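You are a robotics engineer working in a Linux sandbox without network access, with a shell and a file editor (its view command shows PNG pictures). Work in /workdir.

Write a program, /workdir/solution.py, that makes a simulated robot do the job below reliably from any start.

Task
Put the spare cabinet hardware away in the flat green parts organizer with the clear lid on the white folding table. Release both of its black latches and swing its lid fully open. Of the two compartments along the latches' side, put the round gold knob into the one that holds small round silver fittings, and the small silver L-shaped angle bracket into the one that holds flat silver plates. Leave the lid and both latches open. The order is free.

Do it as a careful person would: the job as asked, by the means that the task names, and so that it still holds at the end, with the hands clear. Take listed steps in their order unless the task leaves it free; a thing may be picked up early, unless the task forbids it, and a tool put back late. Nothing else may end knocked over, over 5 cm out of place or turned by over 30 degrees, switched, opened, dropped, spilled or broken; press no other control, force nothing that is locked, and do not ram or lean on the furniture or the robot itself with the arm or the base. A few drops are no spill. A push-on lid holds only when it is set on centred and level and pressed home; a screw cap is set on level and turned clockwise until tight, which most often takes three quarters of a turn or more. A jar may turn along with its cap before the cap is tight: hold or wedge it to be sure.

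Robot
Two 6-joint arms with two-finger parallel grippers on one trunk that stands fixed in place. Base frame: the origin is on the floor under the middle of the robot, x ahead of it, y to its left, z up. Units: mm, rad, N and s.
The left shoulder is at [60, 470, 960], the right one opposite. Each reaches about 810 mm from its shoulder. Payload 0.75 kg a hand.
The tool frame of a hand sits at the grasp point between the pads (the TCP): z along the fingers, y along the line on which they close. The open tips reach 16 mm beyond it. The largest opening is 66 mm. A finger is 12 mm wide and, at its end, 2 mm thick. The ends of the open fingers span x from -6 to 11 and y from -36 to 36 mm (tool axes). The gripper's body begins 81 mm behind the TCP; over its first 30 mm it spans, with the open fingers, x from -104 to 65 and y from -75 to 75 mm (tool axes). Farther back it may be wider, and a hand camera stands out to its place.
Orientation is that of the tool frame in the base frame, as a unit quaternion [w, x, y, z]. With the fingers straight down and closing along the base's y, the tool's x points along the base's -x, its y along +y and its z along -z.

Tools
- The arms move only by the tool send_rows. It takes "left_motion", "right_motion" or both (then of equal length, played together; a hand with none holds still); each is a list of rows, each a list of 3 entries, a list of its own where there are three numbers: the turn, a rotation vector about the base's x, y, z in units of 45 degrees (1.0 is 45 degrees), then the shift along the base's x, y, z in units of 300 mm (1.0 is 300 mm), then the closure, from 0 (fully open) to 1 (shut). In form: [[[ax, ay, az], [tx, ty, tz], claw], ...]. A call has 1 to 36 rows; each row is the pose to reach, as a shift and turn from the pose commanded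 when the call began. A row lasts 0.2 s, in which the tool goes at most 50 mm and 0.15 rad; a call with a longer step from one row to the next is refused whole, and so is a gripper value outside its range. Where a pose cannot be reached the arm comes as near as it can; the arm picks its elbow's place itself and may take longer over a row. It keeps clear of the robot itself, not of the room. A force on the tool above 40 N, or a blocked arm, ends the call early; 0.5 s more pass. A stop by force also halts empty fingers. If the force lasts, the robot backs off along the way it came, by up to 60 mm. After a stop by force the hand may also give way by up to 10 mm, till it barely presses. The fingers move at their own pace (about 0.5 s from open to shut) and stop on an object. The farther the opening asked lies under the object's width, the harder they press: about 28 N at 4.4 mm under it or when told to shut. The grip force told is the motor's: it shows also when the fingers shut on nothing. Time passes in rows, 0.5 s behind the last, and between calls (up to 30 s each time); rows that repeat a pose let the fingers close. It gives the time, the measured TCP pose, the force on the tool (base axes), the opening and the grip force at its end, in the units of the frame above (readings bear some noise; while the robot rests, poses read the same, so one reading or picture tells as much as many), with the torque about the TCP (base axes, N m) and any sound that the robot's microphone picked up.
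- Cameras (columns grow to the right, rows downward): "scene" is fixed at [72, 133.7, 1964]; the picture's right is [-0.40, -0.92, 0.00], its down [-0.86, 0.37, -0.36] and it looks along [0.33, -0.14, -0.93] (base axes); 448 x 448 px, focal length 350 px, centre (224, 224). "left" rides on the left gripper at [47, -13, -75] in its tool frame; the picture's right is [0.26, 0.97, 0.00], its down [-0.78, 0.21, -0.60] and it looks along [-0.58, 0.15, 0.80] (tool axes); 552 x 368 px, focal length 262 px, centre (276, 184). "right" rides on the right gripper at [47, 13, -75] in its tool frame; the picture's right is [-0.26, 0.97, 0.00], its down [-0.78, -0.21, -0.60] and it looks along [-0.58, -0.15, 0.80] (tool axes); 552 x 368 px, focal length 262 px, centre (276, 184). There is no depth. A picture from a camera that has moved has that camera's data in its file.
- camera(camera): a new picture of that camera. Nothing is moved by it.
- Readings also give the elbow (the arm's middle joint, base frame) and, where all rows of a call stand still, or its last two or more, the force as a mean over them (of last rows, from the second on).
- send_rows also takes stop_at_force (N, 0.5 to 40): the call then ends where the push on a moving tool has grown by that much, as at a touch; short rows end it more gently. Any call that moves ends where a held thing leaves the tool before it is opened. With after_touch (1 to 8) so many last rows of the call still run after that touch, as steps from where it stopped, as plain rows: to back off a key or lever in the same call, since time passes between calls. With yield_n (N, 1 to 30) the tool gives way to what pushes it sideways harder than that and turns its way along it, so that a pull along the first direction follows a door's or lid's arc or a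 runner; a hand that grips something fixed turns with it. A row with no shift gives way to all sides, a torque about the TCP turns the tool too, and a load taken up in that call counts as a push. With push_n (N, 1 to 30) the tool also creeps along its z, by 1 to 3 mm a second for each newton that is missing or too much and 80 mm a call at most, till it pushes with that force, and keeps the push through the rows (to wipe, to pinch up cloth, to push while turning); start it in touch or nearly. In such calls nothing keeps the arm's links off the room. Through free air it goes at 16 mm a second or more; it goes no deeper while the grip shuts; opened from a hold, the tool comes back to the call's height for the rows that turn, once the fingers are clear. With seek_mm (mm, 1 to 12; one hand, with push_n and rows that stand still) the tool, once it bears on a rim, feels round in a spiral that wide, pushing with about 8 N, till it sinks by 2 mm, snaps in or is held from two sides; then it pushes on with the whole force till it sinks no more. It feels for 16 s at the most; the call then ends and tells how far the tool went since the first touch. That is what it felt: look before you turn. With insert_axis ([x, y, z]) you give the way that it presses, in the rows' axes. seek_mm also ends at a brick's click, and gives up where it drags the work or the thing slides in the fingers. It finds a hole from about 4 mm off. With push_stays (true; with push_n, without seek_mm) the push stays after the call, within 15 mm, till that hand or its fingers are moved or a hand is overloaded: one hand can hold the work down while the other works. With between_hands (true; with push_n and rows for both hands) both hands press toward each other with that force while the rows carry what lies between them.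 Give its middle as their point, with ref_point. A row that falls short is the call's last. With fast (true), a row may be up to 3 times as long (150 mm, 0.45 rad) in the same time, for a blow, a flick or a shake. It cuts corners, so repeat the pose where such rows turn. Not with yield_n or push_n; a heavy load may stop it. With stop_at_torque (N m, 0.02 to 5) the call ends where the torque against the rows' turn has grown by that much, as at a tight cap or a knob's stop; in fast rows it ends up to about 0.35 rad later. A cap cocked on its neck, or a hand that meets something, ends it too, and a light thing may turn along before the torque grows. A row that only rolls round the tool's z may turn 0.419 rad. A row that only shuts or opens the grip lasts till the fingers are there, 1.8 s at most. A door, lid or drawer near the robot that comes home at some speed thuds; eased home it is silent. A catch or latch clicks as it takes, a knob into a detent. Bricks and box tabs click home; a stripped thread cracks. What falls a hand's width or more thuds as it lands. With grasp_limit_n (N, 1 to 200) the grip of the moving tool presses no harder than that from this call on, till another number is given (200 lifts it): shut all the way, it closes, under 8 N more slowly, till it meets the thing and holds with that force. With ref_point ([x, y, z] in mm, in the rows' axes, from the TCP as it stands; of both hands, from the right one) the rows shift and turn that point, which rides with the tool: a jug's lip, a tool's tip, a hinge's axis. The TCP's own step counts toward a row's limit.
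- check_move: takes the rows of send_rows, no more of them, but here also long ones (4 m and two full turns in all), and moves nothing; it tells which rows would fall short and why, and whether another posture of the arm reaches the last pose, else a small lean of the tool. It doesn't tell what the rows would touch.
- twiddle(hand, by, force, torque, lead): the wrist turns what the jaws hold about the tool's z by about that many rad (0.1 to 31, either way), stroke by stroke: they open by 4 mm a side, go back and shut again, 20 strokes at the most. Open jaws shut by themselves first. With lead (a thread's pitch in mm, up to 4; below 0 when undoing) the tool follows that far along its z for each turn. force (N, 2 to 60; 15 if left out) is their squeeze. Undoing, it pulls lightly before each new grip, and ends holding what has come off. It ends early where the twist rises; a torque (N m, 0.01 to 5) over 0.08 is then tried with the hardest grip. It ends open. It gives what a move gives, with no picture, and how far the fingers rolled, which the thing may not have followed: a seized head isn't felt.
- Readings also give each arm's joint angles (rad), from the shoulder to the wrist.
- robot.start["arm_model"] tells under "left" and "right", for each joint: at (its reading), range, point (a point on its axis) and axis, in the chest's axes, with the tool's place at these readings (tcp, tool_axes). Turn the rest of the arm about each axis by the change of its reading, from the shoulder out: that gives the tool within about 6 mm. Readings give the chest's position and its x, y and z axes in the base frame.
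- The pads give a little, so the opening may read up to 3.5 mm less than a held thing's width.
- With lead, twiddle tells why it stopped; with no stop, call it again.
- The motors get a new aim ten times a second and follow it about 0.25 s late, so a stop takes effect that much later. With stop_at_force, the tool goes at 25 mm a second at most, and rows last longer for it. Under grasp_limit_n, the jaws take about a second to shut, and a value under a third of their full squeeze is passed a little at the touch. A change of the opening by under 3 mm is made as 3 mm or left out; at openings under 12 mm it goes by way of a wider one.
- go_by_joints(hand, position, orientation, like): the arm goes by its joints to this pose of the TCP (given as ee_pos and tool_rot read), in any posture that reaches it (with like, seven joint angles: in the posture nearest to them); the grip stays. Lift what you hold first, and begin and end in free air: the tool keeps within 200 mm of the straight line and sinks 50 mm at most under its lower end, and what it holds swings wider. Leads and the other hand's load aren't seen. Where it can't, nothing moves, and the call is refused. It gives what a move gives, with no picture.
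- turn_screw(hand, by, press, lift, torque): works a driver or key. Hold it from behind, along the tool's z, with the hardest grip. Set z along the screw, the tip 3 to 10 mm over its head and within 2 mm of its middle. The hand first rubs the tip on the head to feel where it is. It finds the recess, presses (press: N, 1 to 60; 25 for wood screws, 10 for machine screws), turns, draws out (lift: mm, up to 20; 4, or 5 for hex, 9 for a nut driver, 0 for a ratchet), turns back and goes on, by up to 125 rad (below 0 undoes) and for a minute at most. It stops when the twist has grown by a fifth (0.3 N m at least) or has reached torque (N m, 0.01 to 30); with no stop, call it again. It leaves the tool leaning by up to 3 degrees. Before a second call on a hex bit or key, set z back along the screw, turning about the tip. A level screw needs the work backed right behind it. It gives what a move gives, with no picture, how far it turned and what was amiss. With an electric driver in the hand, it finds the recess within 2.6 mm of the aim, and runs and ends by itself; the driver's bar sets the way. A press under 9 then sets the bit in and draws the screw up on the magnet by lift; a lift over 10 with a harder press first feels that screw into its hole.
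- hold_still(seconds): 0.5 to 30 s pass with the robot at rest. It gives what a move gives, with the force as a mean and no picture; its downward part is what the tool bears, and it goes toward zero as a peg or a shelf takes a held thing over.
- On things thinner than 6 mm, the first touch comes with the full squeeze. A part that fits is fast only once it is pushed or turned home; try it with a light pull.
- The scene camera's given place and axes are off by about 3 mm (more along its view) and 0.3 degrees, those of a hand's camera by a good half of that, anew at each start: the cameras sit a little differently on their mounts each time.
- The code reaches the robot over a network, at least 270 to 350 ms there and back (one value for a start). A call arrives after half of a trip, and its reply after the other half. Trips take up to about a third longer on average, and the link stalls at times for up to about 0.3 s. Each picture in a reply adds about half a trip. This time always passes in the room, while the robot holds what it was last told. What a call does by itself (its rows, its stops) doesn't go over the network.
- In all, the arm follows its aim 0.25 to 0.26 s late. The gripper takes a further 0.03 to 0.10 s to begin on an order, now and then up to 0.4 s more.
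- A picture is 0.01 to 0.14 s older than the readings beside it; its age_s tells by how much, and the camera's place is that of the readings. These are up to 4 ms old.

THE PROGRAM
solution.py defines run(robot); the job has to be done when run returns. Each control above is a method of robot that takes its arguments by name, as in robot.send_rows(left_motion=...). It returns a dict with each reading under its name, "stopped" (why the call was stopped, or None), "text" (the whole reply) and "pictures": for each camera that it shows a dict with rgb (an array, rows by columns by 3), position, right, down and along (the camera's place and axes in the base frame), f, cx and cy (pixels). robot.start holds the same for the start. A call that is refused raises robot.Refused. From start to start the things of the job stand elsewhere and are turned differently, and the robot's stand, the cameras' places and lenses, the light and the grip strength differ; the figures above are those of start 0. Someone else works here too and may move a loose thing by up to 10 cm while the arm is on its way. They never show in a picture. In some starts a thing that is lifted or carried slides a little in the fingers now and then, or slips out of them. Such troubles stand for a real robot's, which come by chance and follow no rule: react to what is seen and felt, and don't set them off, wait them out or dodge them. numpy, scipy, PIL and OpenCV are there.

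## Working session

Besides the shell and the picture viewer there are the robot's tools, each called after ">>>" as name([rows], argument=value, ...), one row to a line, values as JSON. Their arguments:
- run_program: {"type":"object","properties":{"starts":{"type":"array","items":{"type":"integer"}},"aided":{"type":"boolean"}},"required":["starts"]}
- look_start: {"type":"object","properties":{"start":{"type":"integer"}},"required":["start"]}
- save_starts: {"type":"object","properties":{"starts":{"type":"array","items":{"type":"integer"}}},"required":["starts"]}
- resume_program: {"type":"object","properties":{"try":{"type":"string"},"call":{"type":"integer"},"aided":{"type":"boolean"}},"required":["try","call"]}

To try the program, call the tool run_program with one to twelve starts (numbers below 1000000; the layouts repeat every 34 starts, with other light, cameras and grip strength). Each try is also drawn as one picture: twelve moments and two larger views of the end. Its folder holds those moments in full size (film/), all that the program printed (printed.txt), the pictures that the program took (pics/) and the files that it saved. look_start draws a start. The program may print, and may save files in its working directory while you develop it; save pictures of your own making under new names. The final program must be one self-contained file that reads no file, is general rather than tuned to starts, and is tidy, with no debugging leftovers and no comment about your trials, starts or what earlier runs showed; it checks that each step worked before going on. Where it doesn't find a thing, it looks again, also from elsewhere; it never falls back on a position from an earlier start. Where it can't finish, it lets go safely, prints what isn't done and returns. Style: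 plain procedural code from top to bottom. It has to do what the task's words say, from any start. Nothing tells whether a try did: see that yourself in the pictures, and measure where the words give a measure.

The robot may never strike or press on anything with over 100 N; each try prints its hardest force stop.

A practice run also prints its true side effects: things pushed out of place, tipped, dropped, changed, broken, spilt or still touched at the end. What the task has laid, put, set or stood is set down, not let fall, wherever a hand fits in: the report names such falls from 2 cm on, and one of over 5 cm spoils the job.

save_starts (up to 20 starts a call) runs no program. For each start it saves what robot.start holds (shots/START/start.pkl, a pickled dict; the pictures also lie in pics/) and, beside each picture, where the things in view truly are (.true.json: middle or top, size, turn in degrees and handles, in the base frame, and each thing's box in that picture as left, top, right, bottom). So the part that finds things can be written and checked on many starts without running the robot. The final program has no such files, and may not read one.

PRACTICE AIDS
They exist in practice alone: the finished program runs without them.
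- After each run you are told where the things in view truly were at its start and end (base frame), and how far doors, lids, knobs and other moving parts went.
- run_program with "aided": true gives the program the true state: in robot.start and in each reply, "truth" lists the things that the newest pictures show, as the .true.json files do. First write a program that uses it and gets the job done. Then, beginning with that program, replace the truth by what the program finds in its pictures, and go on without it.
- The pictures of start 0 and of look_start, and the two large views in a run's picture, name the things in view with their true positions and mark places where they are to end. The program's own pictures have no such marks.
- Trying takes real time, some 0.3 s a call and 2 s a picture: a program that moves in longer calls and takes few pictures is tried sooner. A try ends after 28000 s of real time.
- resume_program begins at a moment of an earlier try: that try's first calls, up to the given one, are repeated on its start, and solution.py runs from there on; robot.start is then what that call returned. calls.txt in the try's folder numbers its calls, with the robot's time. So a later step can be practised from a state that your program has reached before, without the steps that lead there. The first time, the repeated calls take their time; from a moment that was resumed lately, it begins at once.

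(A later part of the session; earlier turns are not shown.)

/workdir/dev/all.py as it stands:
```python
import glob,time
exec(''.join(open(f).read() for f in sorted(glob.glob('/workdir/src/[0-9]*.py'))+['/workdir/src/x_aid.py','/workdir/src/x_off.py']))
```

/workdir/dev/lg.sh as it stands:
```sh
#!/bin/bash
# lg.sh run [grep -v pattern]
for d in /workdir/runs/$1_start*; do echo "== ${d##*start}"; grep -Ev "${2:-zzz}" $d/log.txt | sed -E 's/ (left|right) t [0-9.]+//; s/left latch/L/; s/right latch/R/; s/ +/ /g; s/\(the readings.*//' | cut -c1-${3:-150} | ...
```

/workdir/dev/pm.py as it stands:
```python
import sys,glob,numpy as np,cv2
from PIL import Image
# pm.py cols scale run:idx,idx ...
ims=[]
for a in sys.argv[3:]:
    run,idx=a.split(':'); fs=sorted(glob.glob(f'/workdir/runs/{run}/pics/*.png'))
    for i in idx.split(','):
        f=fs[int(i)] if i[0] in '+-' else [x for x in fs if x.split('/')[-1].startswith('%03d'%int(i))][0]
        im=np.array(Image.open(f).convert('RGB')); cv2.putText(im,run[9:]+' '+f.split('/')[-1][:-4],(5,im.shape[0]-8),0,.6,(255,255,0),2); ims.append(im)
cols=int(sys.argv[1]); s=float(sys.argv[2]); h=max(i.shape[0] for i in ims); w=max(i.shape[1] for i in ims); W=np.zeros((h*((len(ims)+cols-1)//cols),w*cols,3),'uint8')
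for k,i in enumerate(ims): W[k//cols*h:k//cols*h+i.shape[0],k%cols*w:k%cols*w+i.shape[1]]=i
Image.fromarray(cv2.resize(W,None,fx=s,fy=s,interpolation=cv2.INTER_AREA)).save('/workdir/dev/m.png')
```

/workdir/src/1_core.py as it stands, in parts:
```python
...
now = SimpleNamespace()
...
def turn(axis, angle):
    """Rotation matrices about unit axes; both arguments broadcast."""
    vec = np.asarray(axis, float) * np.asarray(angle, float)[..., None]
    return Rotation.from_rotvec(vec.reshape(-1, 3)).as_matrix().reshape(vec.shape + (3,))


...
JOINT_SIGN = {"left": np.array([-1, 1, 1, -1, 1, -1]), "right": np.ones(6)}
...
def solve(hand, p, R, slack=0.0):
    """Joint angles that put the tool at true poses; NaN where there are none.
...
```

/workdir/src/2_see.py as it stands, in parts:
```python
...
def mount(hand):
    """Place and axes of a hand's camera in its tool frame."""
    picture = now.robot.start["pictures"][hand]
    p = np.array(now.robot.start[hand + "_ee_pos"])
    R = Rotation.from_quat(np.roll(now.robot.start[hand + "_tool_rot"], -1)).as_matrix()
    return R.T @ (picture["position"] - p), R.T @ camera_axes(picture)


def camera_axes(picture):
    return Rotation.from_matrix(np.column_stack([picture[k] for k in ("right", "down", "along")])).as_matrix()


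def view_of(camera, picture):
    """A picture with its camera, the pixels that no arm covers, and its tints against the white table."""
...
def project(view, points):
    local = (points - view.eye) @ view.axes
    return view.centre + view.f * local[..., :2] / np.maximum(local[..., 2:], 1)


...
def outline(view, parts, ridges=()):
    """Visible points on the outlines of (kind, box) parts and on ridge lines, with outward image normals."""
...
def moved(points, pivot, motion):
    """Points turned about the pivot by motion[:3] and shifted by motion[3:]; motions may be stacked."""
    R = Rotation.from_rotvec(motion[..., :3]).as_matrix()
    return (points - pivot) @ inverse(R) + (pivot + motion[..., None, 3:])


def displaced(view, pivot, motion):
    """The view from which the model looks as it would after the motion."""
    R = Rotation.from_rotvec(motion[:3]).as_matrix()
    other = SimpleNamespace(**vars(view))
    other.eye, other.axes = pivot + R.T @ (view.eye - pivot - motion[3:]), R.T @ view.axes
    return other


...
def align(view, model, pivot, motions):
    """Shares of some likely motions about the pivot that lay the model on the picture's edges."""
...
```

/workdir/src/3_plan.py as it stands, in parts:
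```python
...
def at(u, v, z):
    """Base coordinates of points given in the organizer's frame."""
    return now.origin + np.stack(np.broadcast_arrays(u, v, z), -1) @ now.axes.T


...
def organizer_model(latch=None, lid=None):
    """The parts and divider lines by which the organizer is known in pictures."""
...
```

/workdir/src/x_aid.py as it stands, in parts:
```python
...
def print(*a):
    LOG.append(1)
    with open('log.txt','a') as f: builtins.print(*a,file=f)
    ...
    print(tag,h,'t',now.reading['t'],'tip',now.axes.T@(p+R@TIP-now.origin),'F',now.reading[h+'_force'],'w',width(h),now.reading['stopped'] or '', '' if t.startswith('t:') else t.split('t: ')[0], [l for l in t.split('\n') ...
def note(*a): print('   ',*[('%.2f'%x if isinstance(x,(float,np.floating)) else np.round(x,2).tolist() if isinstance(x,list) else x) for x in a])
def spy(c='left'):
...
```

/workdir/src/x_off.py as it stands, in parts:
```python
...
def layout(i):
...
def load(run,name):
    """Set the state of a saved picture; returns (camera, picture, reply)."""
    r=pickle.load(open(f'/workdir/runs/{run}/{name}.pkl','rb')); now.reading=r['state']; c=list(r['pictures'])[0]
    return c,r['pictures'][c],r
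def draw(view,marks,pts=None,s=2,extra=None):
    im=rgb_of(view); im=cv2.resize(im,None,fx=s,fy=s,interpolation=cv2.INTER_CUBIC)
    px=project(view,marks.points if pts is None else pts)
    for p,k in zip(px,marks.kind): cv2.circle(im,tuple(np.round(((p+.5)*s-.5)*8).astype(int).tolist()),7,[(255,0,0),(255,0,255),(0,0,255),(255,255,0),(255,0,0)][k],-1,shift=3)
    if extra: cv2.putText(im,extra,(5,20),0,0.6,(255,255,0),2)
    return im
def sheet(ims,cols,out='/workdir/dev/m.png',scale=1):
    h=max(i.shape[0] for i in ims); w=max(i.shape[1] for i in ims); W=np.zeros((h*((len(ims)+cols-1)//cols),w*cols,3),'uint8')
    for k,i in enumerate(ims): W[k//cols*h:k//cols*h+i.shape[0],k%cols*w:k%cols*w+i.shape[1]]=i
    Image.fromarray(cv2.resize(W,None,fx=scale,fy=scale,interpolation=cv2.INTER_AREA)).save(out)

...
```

```bash
cd /workdir && dev/lg.sh 021 'set |lean|open |pressed|angles|organizer' 125 | sed -E 's/\[[-0-9. ]{40,}\]?//; s/ F \[[^]]*\]//' | cut -c1-210 | head -170
```

```text
== 11

 above 0.42 [ 0.6 1.1 0.4 -0.4]
 above 0.87 [ 0.5 0.2 0.4 -0.4]
 spread 1 right 16.56 30.73
 sight right [0.7699999809265137] 
 sight right [0.800000011920929, 0.5899999737739563, 0.6499999761581421] 
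 latch 1 0.00
 sight right [0.8100000023841858]  | L 0 R 0 lid -0 moved [0. 0.] 0.0 | L 0 R 6 lid -0 moved [-1. -0.1] 0.0 | L 0 R 19 lid -0 moved [-1.1 0.9] 0.0 | L 0 R 29 lid -0 moved [-1.1 0.9] 0.0
 spread 1 right 13.41 25.90
 sight right [0.5899999737739563, 0.7099999785423279, 0.6700000166893005] 
 latch 1 30.00
 sight right [0.7599999904632568] 
flat tip [193.7 60.9 958.1] w 0.0  | L 0 R 60 lid -0 moved [6.3 2.6] -1.8
 spread 1 right 12.82 25.90
 sight right [0.6000000238418579, 0.6899999976158142, 0.7699999809265137] 
 latch 1 60.00
 sight right [0.7699999809265137] 
 spread -1 right 5.05 7.00
 sight right [0.9300000071525574, 0.7599999904632568, 0.5799999833106995] 
 latch -1 15.00
 sight right [0.7699999809265137] 
flat tip [202.6 -65.2 962.8] w 0.0 stopped in row 5 (right hand): the force on the tool passed its limit  | L 53 R 60 lid -0 moved [1.7 6. ] -2.9
 spread -1 right 2.10 7.00
 sight right [0.7099999785423279, 0.800000011920929, 0.9399999976158142] 
 latch -1 50.00
 sight right [0.9399999976158142]  | L 53 R 60 lid -0 moved [1.7 6. ] -2.9
 lift right 9.90 16 16 28.00
 sight right [0.699999988079071] 
 sight right [0.7099999785423279] 
over tab tip [169.7 -2.3 970.6] w 66.1 
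at tab tip [164.1 5.3 938.7] w 66.1  | L 53 R 60 lid -0 moved [1.7 6. ] -2.9
pinch tip [163.6 6.7 938.2] w 55.1  | L 53 R 60 lid -0 moved [1.7 6. ] -2.9
raised tip [ 118.7 4.7 1087. ] w 55.5  | R 60 lid 28 moved [-0.8 6.7] -4.0 | R 60 lid 28 moved [-0.8 6.7] -4.0
 above 0.95 [ 2.3 -0.4 -0.5 0. ]
 swing left 25.53 120 -85 [ 0.2 0.2 0.1 0.1 0.1 0.1 0. 0. -0. ]
 sight left [0.8600000143051147]  | L 53 R 60 lid 28 moved [-0.8 6.7] -4.0
swing tip [ 53.8 -85.7 1132.2] w 0.0 
 tip angle 39.68 radius 279.10 | L 53 R 60 lid 43 moved [-0.8 6.7] -4.0
swing tip [ -90.3 -85.6 1223.6] w 0.0 
 tip angle 75.31 radius 278.74 | L 53 R 60 lid 79 moved [-0.9 7.7] -4.0
swing tip [-199.3 -88.3 1233.6] w 0.0 
 tip angle 97.81 radius 282.22 | L 53 R 60 lid 101 moved [-0.9 7.7] -4.0
swing tip [-256.4 -86.5 1221. ] w 0.0 
 tip angle 109.67 radius 283.55 | L 53 R 60 lid 105 moved [-24.3 -9.2] -11.7
 above 0.99 [-2.1 2.7 -3.4 -0.5] | L 53 R 60 lid 105 moved [-24.3 -9.2] -11.7
 sight left [0.9399999976158142] 
 sight left [1.0] 
the left arm has no clear way
== 19

 above 0.91 [ 0.1 0.1 0.4 -0.2]
 above 0.31 [0.1 1.1 0.3 0. ]
 spread 1 left 2.65 7.00
 sight left [0.8299999833106995] 
 sight left [0.9100000262260437, 0.6800000071525574, 0.5099999904632568] 
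 latch 1 2.50
 sight left [0.8500000238418579]  | L 0 R 0 lid -0 moved [0. 0.] 0.0 | L 0 R 6 lid -0 moved [-2. -1.] 0.0 | L 0 R 19 lid -0 moved [-2. -1.] 0.0 | L 0 R 30 lid -0 moved [-2. -1.] 0.0
 spread 1 left 1.71 7.00
 sight left [0.7200000286102295, 0.8799999952316284, 0.7699999809265137] 
 latch 1 30.00
 sight left [0.8999999761581421] 
flat tip [206.7 64.8 933.7] w 0.0  | L 0 R 60 lid -0 moved [-8. -2.4] 0.6
 spread 1 left 1.77 7.00
 sight left [0.6399999856948853, 0.6600000262260437, 0.9200000166893005] 
 latch 1 60.00
 sight left [0.9100000262260437] 
 spread -1 left 14.42 25.90
 sight left [0.8100000023841858, 0.5199999809265137, 0.6000000238418579] 
 latch -1 0.00
 sight left [0.800000011920929]  | L 0 R 60 lid -0 moved [-8. -2.4] 0.6 | L 0 R 60 lid -0 moved [-8. -3.4] 0.6 | L 16 R 60 lid -0 moved [-8. -3.4] 0.6 | L 27 R 60 lid -0 moved [-8. -3.4] 0.6
 spread -1 left 11.79 25.90
 sight left [0.5699999928474426, 0.7900000214576721, 0.6800000071525574] 
 latch -1 30.00
 sight left [0.7300000190734863] 
flat tip [207. -62.8 931.5] w 0.0  | L 60 R 60 lid -0 moved [-14. -2.] 0.0
 spread -1 left 10.82 25.90
 sight left [0.6299999952316284, 0.7099999785423279, 0.8500000238418579] 
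 latch -1 60.00
 sight left [0.8500000238418579]  | L 60 R 60 lid -0 moved [-14. -2.] 0.0
 lift left 5.14 40 0 36.00
 sight left [0.7599999904632568] 
 sight left [0.8399999737739563] 
over tab tip [176.8 0.1 977.7] w 65.8 
at tab tip [161.8 -3. 964.1] w 65.5  | L 60 R 60 lid -0 moved [-22.1 0.2] -1.7 | L 60 R 60 lid -0 moved [-22.1 -1.4] -2.3
 lift left 1.15 40 0 36.00
 sight left [0.7699999809265137] 
 sight left [0.8600000143051147] 
over tab tip [177. 3.8 978.1] w 65.8 
at tab tip [162. 1.3 965.2] w 65.5  | L 60 R 60 lid -0 moved [-30.3 0.4] -3.4 | L 60 R 60 lid -0 moved [-30.3 0.4] -3.4
 lift left 1.14 34 -8 36.00
 sight left [0.7699999809265137] 
 sight left [0.8700000047683716] 
over tab tip [174.3 -3.6 973.4] w 65.8 
at tab tip [156.3 -11.6 967.9] w 65.8  | L 60 R 60 lid -0 moved [-47.4 -3.2] -4.0 | L 60 R 60 lid -0 moved [-48.4 -3.2] -4.0
 above 0.92 [ 1. -2.3 -0. -0. ]
== 25

 above 0.83 [-0.2 -0.3 0. -0.5]
 above 0.30 [-1.4 1.2 2.5 0. ]
 spread 1 right 2.33 7.00
 sight right [0.6600000262260437] 
 sight right [0.6399999856948853, 0.5699999928474426, 0.5899999737739563] 
 latch 1 0.00
 sight right [0.6600000262260437]  | L 0 R 0 lid -0 moved [0. 0.] 0.0 | L 0 R 0 lid -0 moved [-2. -1.] 0.0 | L 0 R 15 lid -0 moved [-2. -1.] 0.0 | L 0 R 25 lid -0 moved [-2. -1.] 0.0
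 spread 1 right 1.74 7.00
 sight right [0.6100000143051147, 0.7200000286102295, 0.5799999833106995] 
 latch 1 25.00
 sight right [0.7400000095367432] 
flat tip [209.6 66.1 937. ] w 0.0  | L 0 R 60 lid -0 moved [-10.9 -2.6] 0.6
 spread 1 right 1.87 7.00
 sight right [0.6399999856948853, 0.7099999785423279, 0.7799999713897705] 
 latch 1 60.00
 sight right [0.7699999809265137] 
 spread -1 right 5.01 7.00
 sight right [0.44999998807907104, 0.4099999964237213, 0.4099999964237213] 
 latch -1 0.00
 sight right [0.44999998807907104]  | L 0 R 60 lid -0 moved [-10.9 -2.6] 0.6 | L 9 R 60 lid -0 moved [-11.9 -2.6] 0.6 | L 22 R 60 lid -0 moved [-11.9 -2.6] 0.6 | L 28 R 60 lid -0 moved [-11.9 -2.6] 0.6
 spread -1 right 1.72 7.00
 sight right [0.4699999988079071, 0.5199999809265137, 0.46000000834465027] 
 latch -1 15.00
 sight right [0.5199999809265137] 
flat tip [196.9 -65.7 950.3] w 0.0  | L 60 R 60 lid -0 moved [ 2.1 -3.1] 1.7
 spread -1 right 1.82 7.00
 sight right [0.4300000071525574, 0.4699999988079071, 0.5400000214576721] 
 latch -1 55.00
 sight right [0.5699999928474426]  | L 59 R 60 lid -0 moved [ 5.1 -4.5] 2.3
 lift right 1.45 22 0 36.00
 sight right [0.6899999976158142] 
 sight right [0.6899999976158142] 
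over tab tip [172.4 2.8 976. ] w 65.9 
at tab tip [161.3 2. 945.2] w 65.9  | L 59 R 60 lid -0 moved [ 5.1 -4.5] 2.3
pinch tip [160.9 0.8 945.1] w 56.7  | L 59 R 60 lid -0 moved [ 5. -2.9] 2.9
raised tip [ 95.7 -1.9 1135.7] w 56.4  | L 59 R 60 lid 38 moved [ 4.1 -5.5] 2.3 | L 59 R 60 lid 38 moved [ 4.1 -5.5] 2.3
 above 0.94 [ 0.9 0.3 0.2 -0.5]
 swing right 19.23 120 85 [0.2 0.3 0.4 0.4 0.5 0.5 0.5 0.5 0.5] | L 59 R 60 lid 38 moved [ 4.1 -5.5] 2.3
swing tip [ 26. 85.8 1160.6] w 0.0 
 tip angle 47.85 radius 278.66 | L 59 R 60 lid 49 moved [ 4.1 -5.5] 2.3
swing tip [-106.1 84.4 1229.4] w 0.0 
 tip angle 78.72 radius 280.80 | L 59 R 60 lid 81 moved [ 4.1 -5.5] 2.3
swing tip [-211.4 83.5 1228.3] w 0.0 
 tip angle 100.40 radius 278.91 | L 59 R 60 lid 103 moved [ 4.1 -5.5] 2.3
swing tip [-259.7 85.1 1218.1] w 0.0 
 tip angle 110.48 radius 281.89 | L 59 R 60 lid 105 moved [-27.2 22.8] 9.8
 above 0.99 [ 3.8 -3.5 3.1 -0.1] | L 59 R 60 lid 105 moved [-27.2 22.8] 9.8
 sight left [0.7300000190734863] 
 sight left [0.7900000214576721] 
 sight left [0.5600000023841858] 
 sight right [0.6600000262260437] 
 sight right [0.6700000166893005] 
== 6

 above 0.38 [-1. 0.3 -0.2 0.4]
 above 0.77 [ 0.6 0.5 0. -0.3]
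 spread 1 left 4.46 7.00
 sight left [0.7099999785423279] 
 sight left [0.5299999713897705, 0.47999998927116394, 0.49000000953674316] 
 latch 1 0.00
 sight left [0.5400000214576721]  | L 0 R 0 lid -0 moved [0. 0.] 0.0 | L 0 R 0 lid -0 moved [-1. 0.1] 0.0 | L 0 R 10 lid -0 moved [0.1 1. ] 0.0 | L 0 R 22 lid -0 moved [0.1 1. ] 0.0
 spread 1 left 1.74 7.00
 sight left [0.5, 0.5899999737739563, 0.49000000953674316] 
 latch 1 25.00
 sight left [0.6299999952316284] 
flat tip [212.4 67.3 938.8] w 0.0  | L 0 R 60 lid -0 moved [0. 0.] 0.0
 spread 1 left 1.85 7.00
 sight left [0.5, 0.5199999809265137, 0.6700000166893005] 
 latch 1 60.00
 sight left [0.6800000071525574] 
 spread -1 left 4.99 7.00
 sight left [0.5299999713897705, 0.4399999976158142, 0.44999998807907104] 
```

```bash
cd /workdir && sed -i "s/np.round(x,2).tolist() if isinstance(x,list)/np.round(np.array(x,float),2).tolist() if isinstance(x,list)/" src/x_aid.py && ls runs/021_start19/pics | tail -22 | tr '\n' ' '; python dev/pm.py 3 1 021_start19:-16,-15,-14,-11,-10,-5
```

```text
095_left.json 095_left.png 100_left.json 100_left.png 104_left.json 104_left.png 108_left.json 108_left.png 110_left.json 110_left.png 115_left.json 115_left.png 120_left.json 120_left.png 123_left.json 123_left.png 124_left.json 124_left.png 127_scene.json 127_scene.png 128_scene.json 128_scene.png 
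```

View /workdir/dev/m.png

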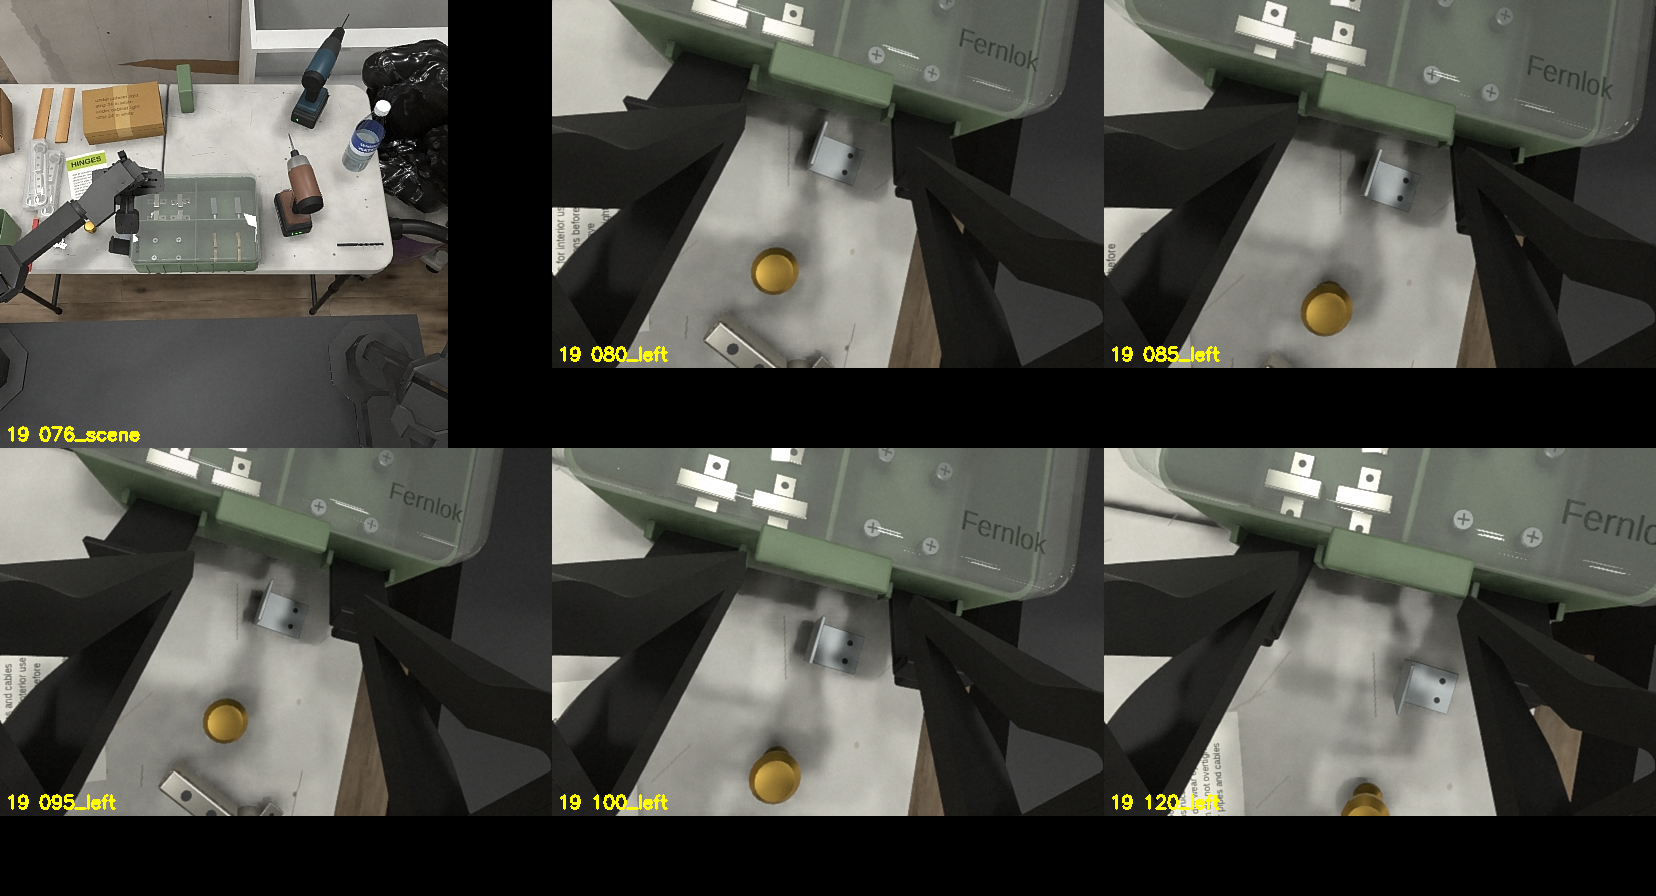

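```bash
cd /workdir && python - <<'E'
from PIL import Image
import glob
fs=sorted(glob.glob('runs/021_start19/pics/*left.png')); print([f[-12:-9] for f in fs[-14:]])
sel=[fs[-12],fs[-7],fs[-2]]
fs=sorted(glob.glob('runs/021_start25/pics/*right.png')); print([f[-13:-10] for f in fs[-14:]])
W=Image.new('RGB',(1680,700))
import re
print(open('runs/021_start19/calls.txt').read().split('\n')[84:92])
sel=[f'runs/021_start19/pics/{i}_left.png' for i in ('089','104','123')] if glob.glob('runs/021_start19/pics/089_left.png') else sel
for i,f in enumerate(sel): W.paste(Image.open(f).crop((130,40,410,215)).resize((560,350),Image.LANCZOS),(560*i,0))
for i,f in enumerate([fs[-9],fs[-8],fs[-7]]): W.paste(Image.open(f).crop((130,40,410,215)).resize((560,350),Image.LANCZOS),(560*i,350))
W.save('dev/m.png'); print(sel)
E
```

```text
['075', '080', '085', '089', '093', '095', '100', '104', '108', '110', '115', '120', '123', '124']
['070', '073', '078', '083', '085', '087', '091', '092', '099', '110', '128', '129', '131', '132']
['85 111.7 s send_rows', '86 113.1 s send_rows', '87 113.5 s camera', '88 115.1 s send_rows', '89 116.3 s send_rows', '90 116.6 s camera', '91 118.4 s send_rows', '92 118.8 s camera']
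['runs/021_start19/pics/089_left.png', 'runs/021_start19/pics/104_left.png', 'runs/021_start19/pics/123_left.png']
```

View /workdir/dev/m.png

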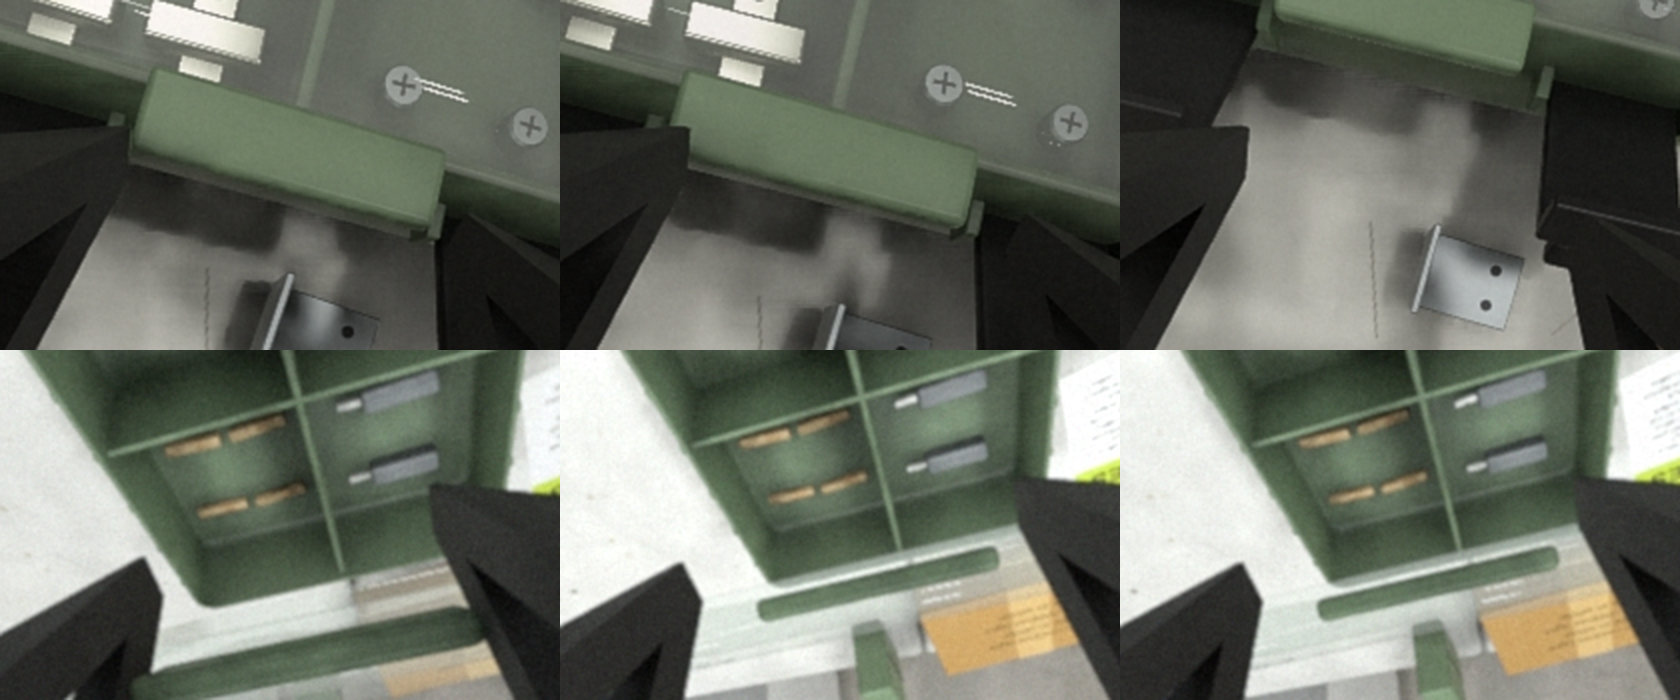

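```bash
cd /workdir && cat >> src/x_off.py <<'E'
def load_pic(run,name,width_=66):
    """State from a run's own picture (hand camera): joints by IK of the pose as read."""
    hand=name.split('_')[1]; j=json.load(open(f'/workdir/runs/{run}/pics/{name}.json'))
    j=j.get('camera',j) if isinstance(j.get('camera'),dict) else j
    pic={k:np.array(j[k]) if isinstance(j[k],list) else j[k] for k in j}; pic['rgb']=np.array(Image.open(f'/workdir/runs/{run}/pics/{name}.png').convert('RGB'))
    return hand,pic
E
cat runs/021_start19/pics/089_left.json; ls runs/021_start19 runs/021_start19/pics | head -20; grep -n "sight" runs/021_start19/log.txt | tail -7
```

```text
{"position": [408.8, 140.0, 1055.1], "right": [-0.9776, -0.1782, 0.1121], "down": [-0.184, 0.9819, -0.0447], "along": [-0.1021, -0.0643, -0.9927], "f": 262.4, "cx": 276.0, "cy": 184.0, "age_s": 0.042}runs/021_start19:
a0.pkl
a0.png
a1.pkl
a1.png
calls.txt
film
film.png
log.txt
pics
printed.txt
solution.py

runs/021_start19/pics:
000_left.json
000_left.png
000_right.json
000_right.png
000_scene.json
000_scene.png
59:    sight left [0.8500000238418579] [ 0.  -0.1 -0.1 -0.2 -0.1 -0.1  0.   0.   0.1 -0.  -0.1  0. ]
62:    sight left [0.7599999904632568] [ 0.1  0.1  0.1  1.  -0.6  0.2  0.   0.  -0.2 -0.2 -0.2 -0.4]
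63:    sight left [0.8399999737739563] [-0.2 -0.1 -0.1 -0.1  0.   0.3  0.  -0.1  0.  -0.   0.2  0.3]
69:    sight left [0.7699999809265137] [ 0.4 -0.2 -0.   0.3 -0.3 -0.1 -0.   0.3  0.1  0.1 -1.2 -1. ]
70:    sight left [0.8600000143051147] [ 0.1  0.2  0.1 -0.  -0.1 -0.1  0.1  0.  -0.2 -0.1 -0.1  0. ]
76:    sight left [0.7699999809265137] [ 0.3 -0.1  0.1  0.3 -0.1 -0.  -0.1  0.3 -0.   0.3 -1.2 -0.8]
77:    sight left [0.8700000047683716] [-0.1  0.1  0.  -0.3 -0.1 -0.  -0.  -0.1 -0.1  0.   0.1 -0. ]
```

```bash
cd /workdir && cat > dev/v9.py <<'E'
exec(open('/workdir/dev/all.py').read())
note=lambda *a:None
r=layout(19); o,A=now.origin,now.axes; now.latch={-1:60,1:60}; ims=[]
for name,mv,yaw in (('080',[-14,-2],0),('085',[-14,-2],0),('089',[-22,0],-1.7),('095',[-22,-1.4],-2.3),('100',[-22,-1.4],-2.3),('104',[-30,0],-3.4)):
    now.origin=o+A@[*mv,0]; now.axes=turn(Z,np.radians(yaw))@A
    h,pic=load_pic('021_start19',name+'_left'); pl,ax=mount(h); R=camera_axes(pic)@ax.T; p=pic['position']-R@pl
    q=solve(h,p,R,1); now.reading=dict(now.robot.start); now.reading[h+'_joint angles']=np.insert(q*JOINT_SIGN[h],2,0)
    v=view_of(h,pic); piv=p; M=np.diag([.05,.05,.05,6,6,6])
    sh,qu=align(v,organizer_model(),piv,M); m=sh@M
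    tab=moved(at(166,np.array([-30,0,30]),961),piv,m)
    print(name,'q %.2f'%qu,'read tcp (box frame)',(p-now.origin)@now.axes,'tab in tool',(tab[1]-p)@R,'true-read',((p-tab[1])@Rotation.from_rotvec(m[:3]).as_matrix()@now.axes+[166,0,961])-(p-now.origin)@now.axes,'rot',np.degrees(m[:3]@now.axes),'q',np.round(q,3).tolist())
    v2=displaced(v,piv,m); mk=outline(v2,*organizer_model()); im=draw(v2,mk,s=3)
    for y in(-33,33):
        px=project(v,p+np.array([[-1,y,16],[6,y,16],[-6,y,1],[11,y,1]])@R.T)
        for a in px: cv2.circle(im,tuple(np.int32((a+.5)*3).tolist()),3,(0,255,255),-1)
    ims.append(im[100:600,400:1240])
sheet(ims[1:3]+ims[4:6],2)
E
python dev/v9.py
```

```text
080 q 0.77 read tcp (box frame) [208.1   4.  990.4] tab in tool [11.6 -1.  54.3] true-read [ 1.  -2.   5.6] rot [-0.6 -1.2 -1.5] q [-0.503, 0.138, 1.772, -0.687, 0.99, -1.735]
085 q 0.84 read tcp (box frame) [189.8   0.4 978.7] tab in tool [ 4.4  2.6 32.5] true-read [ 0.3 -3.3  4.5] rot [-1.8 -1.3 -1.2] q [-0.532, 0.19, 1.749, -0.715, 0.953, -1.716]
089 q 0.86 read tcp (box frame) [181.1   4.5 966.3] tab in tool [ 5.3 -1.6 18.7] true-read [ 1.2 -2.   5.3] rot [-1.4 -1.5 -1.7] q [-0.569, 0.216, 1.766, -0.751, 0.87, -1.686]
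095 q 0.77 read tcp (box frame) [ 213.5   10.5 1001.4] tab in tool [ 8.2 -3.6 67.4] true-read [ 1.9 -4.7  6. ] rot [-0.7 -1.5 -1. ] q [-0.5, 0.135, 1.743, -0.692, 1.018, -1.738]
100 q 0.86 read tcp (box frame) [186.6   6.8 980. ] tab in tool [ 1.  -1.5 32.5] true-read [ 1.2 -5.4  5. ] rot [-1.7 -1.2 -0.8] q [-0.546, 0.218, 1.709, -0.727, 0.973, -1.709]
104 q 0.90 read tcp (box frame) [179.9  10.1 967.9] tab in tool [ 3.7 -6.3 19.4] true-read [ 1.4 -3.2  5.2] rot [-1.6 -1.4 -1.3] q [-0.579, 0.244, 1.719, -0.747, 0.91, -1.681]
```

View /workdir/dev/m.png

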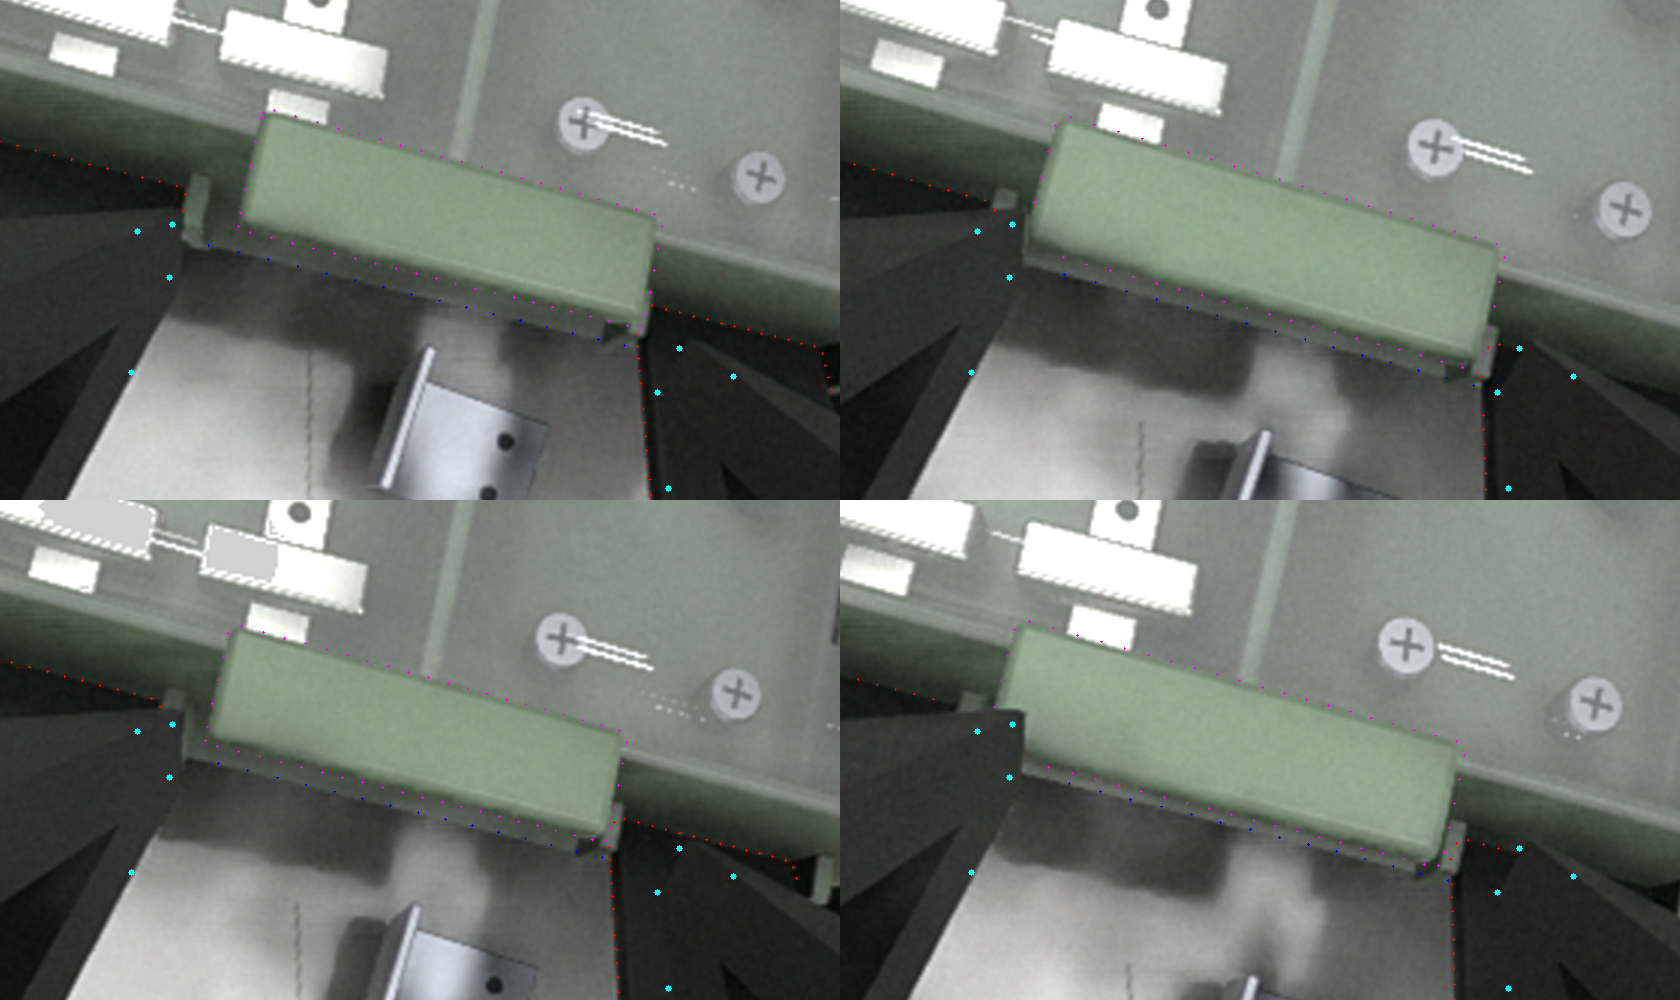

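```bash
cd /workdir && python - <<'E'
from PIL import Image
W=Image.new('RGB',(448*3+0,448+300+300))
for i,s in enumerate((25,11,6)):
    W.paste(Image.open(f'runs/021_start{s}/a3.png'),(448*i,0)); W.paste(Image.open(f'runs/021_start{s}/a2.png').resize((448,299)),(448*i,448)); W.paste(Image.open(f'runs/021_start{s}/bl1.png').resize((448,299)),(448*i,748))
W.save('dev/m.png')
E
```

```text
(no output)
```

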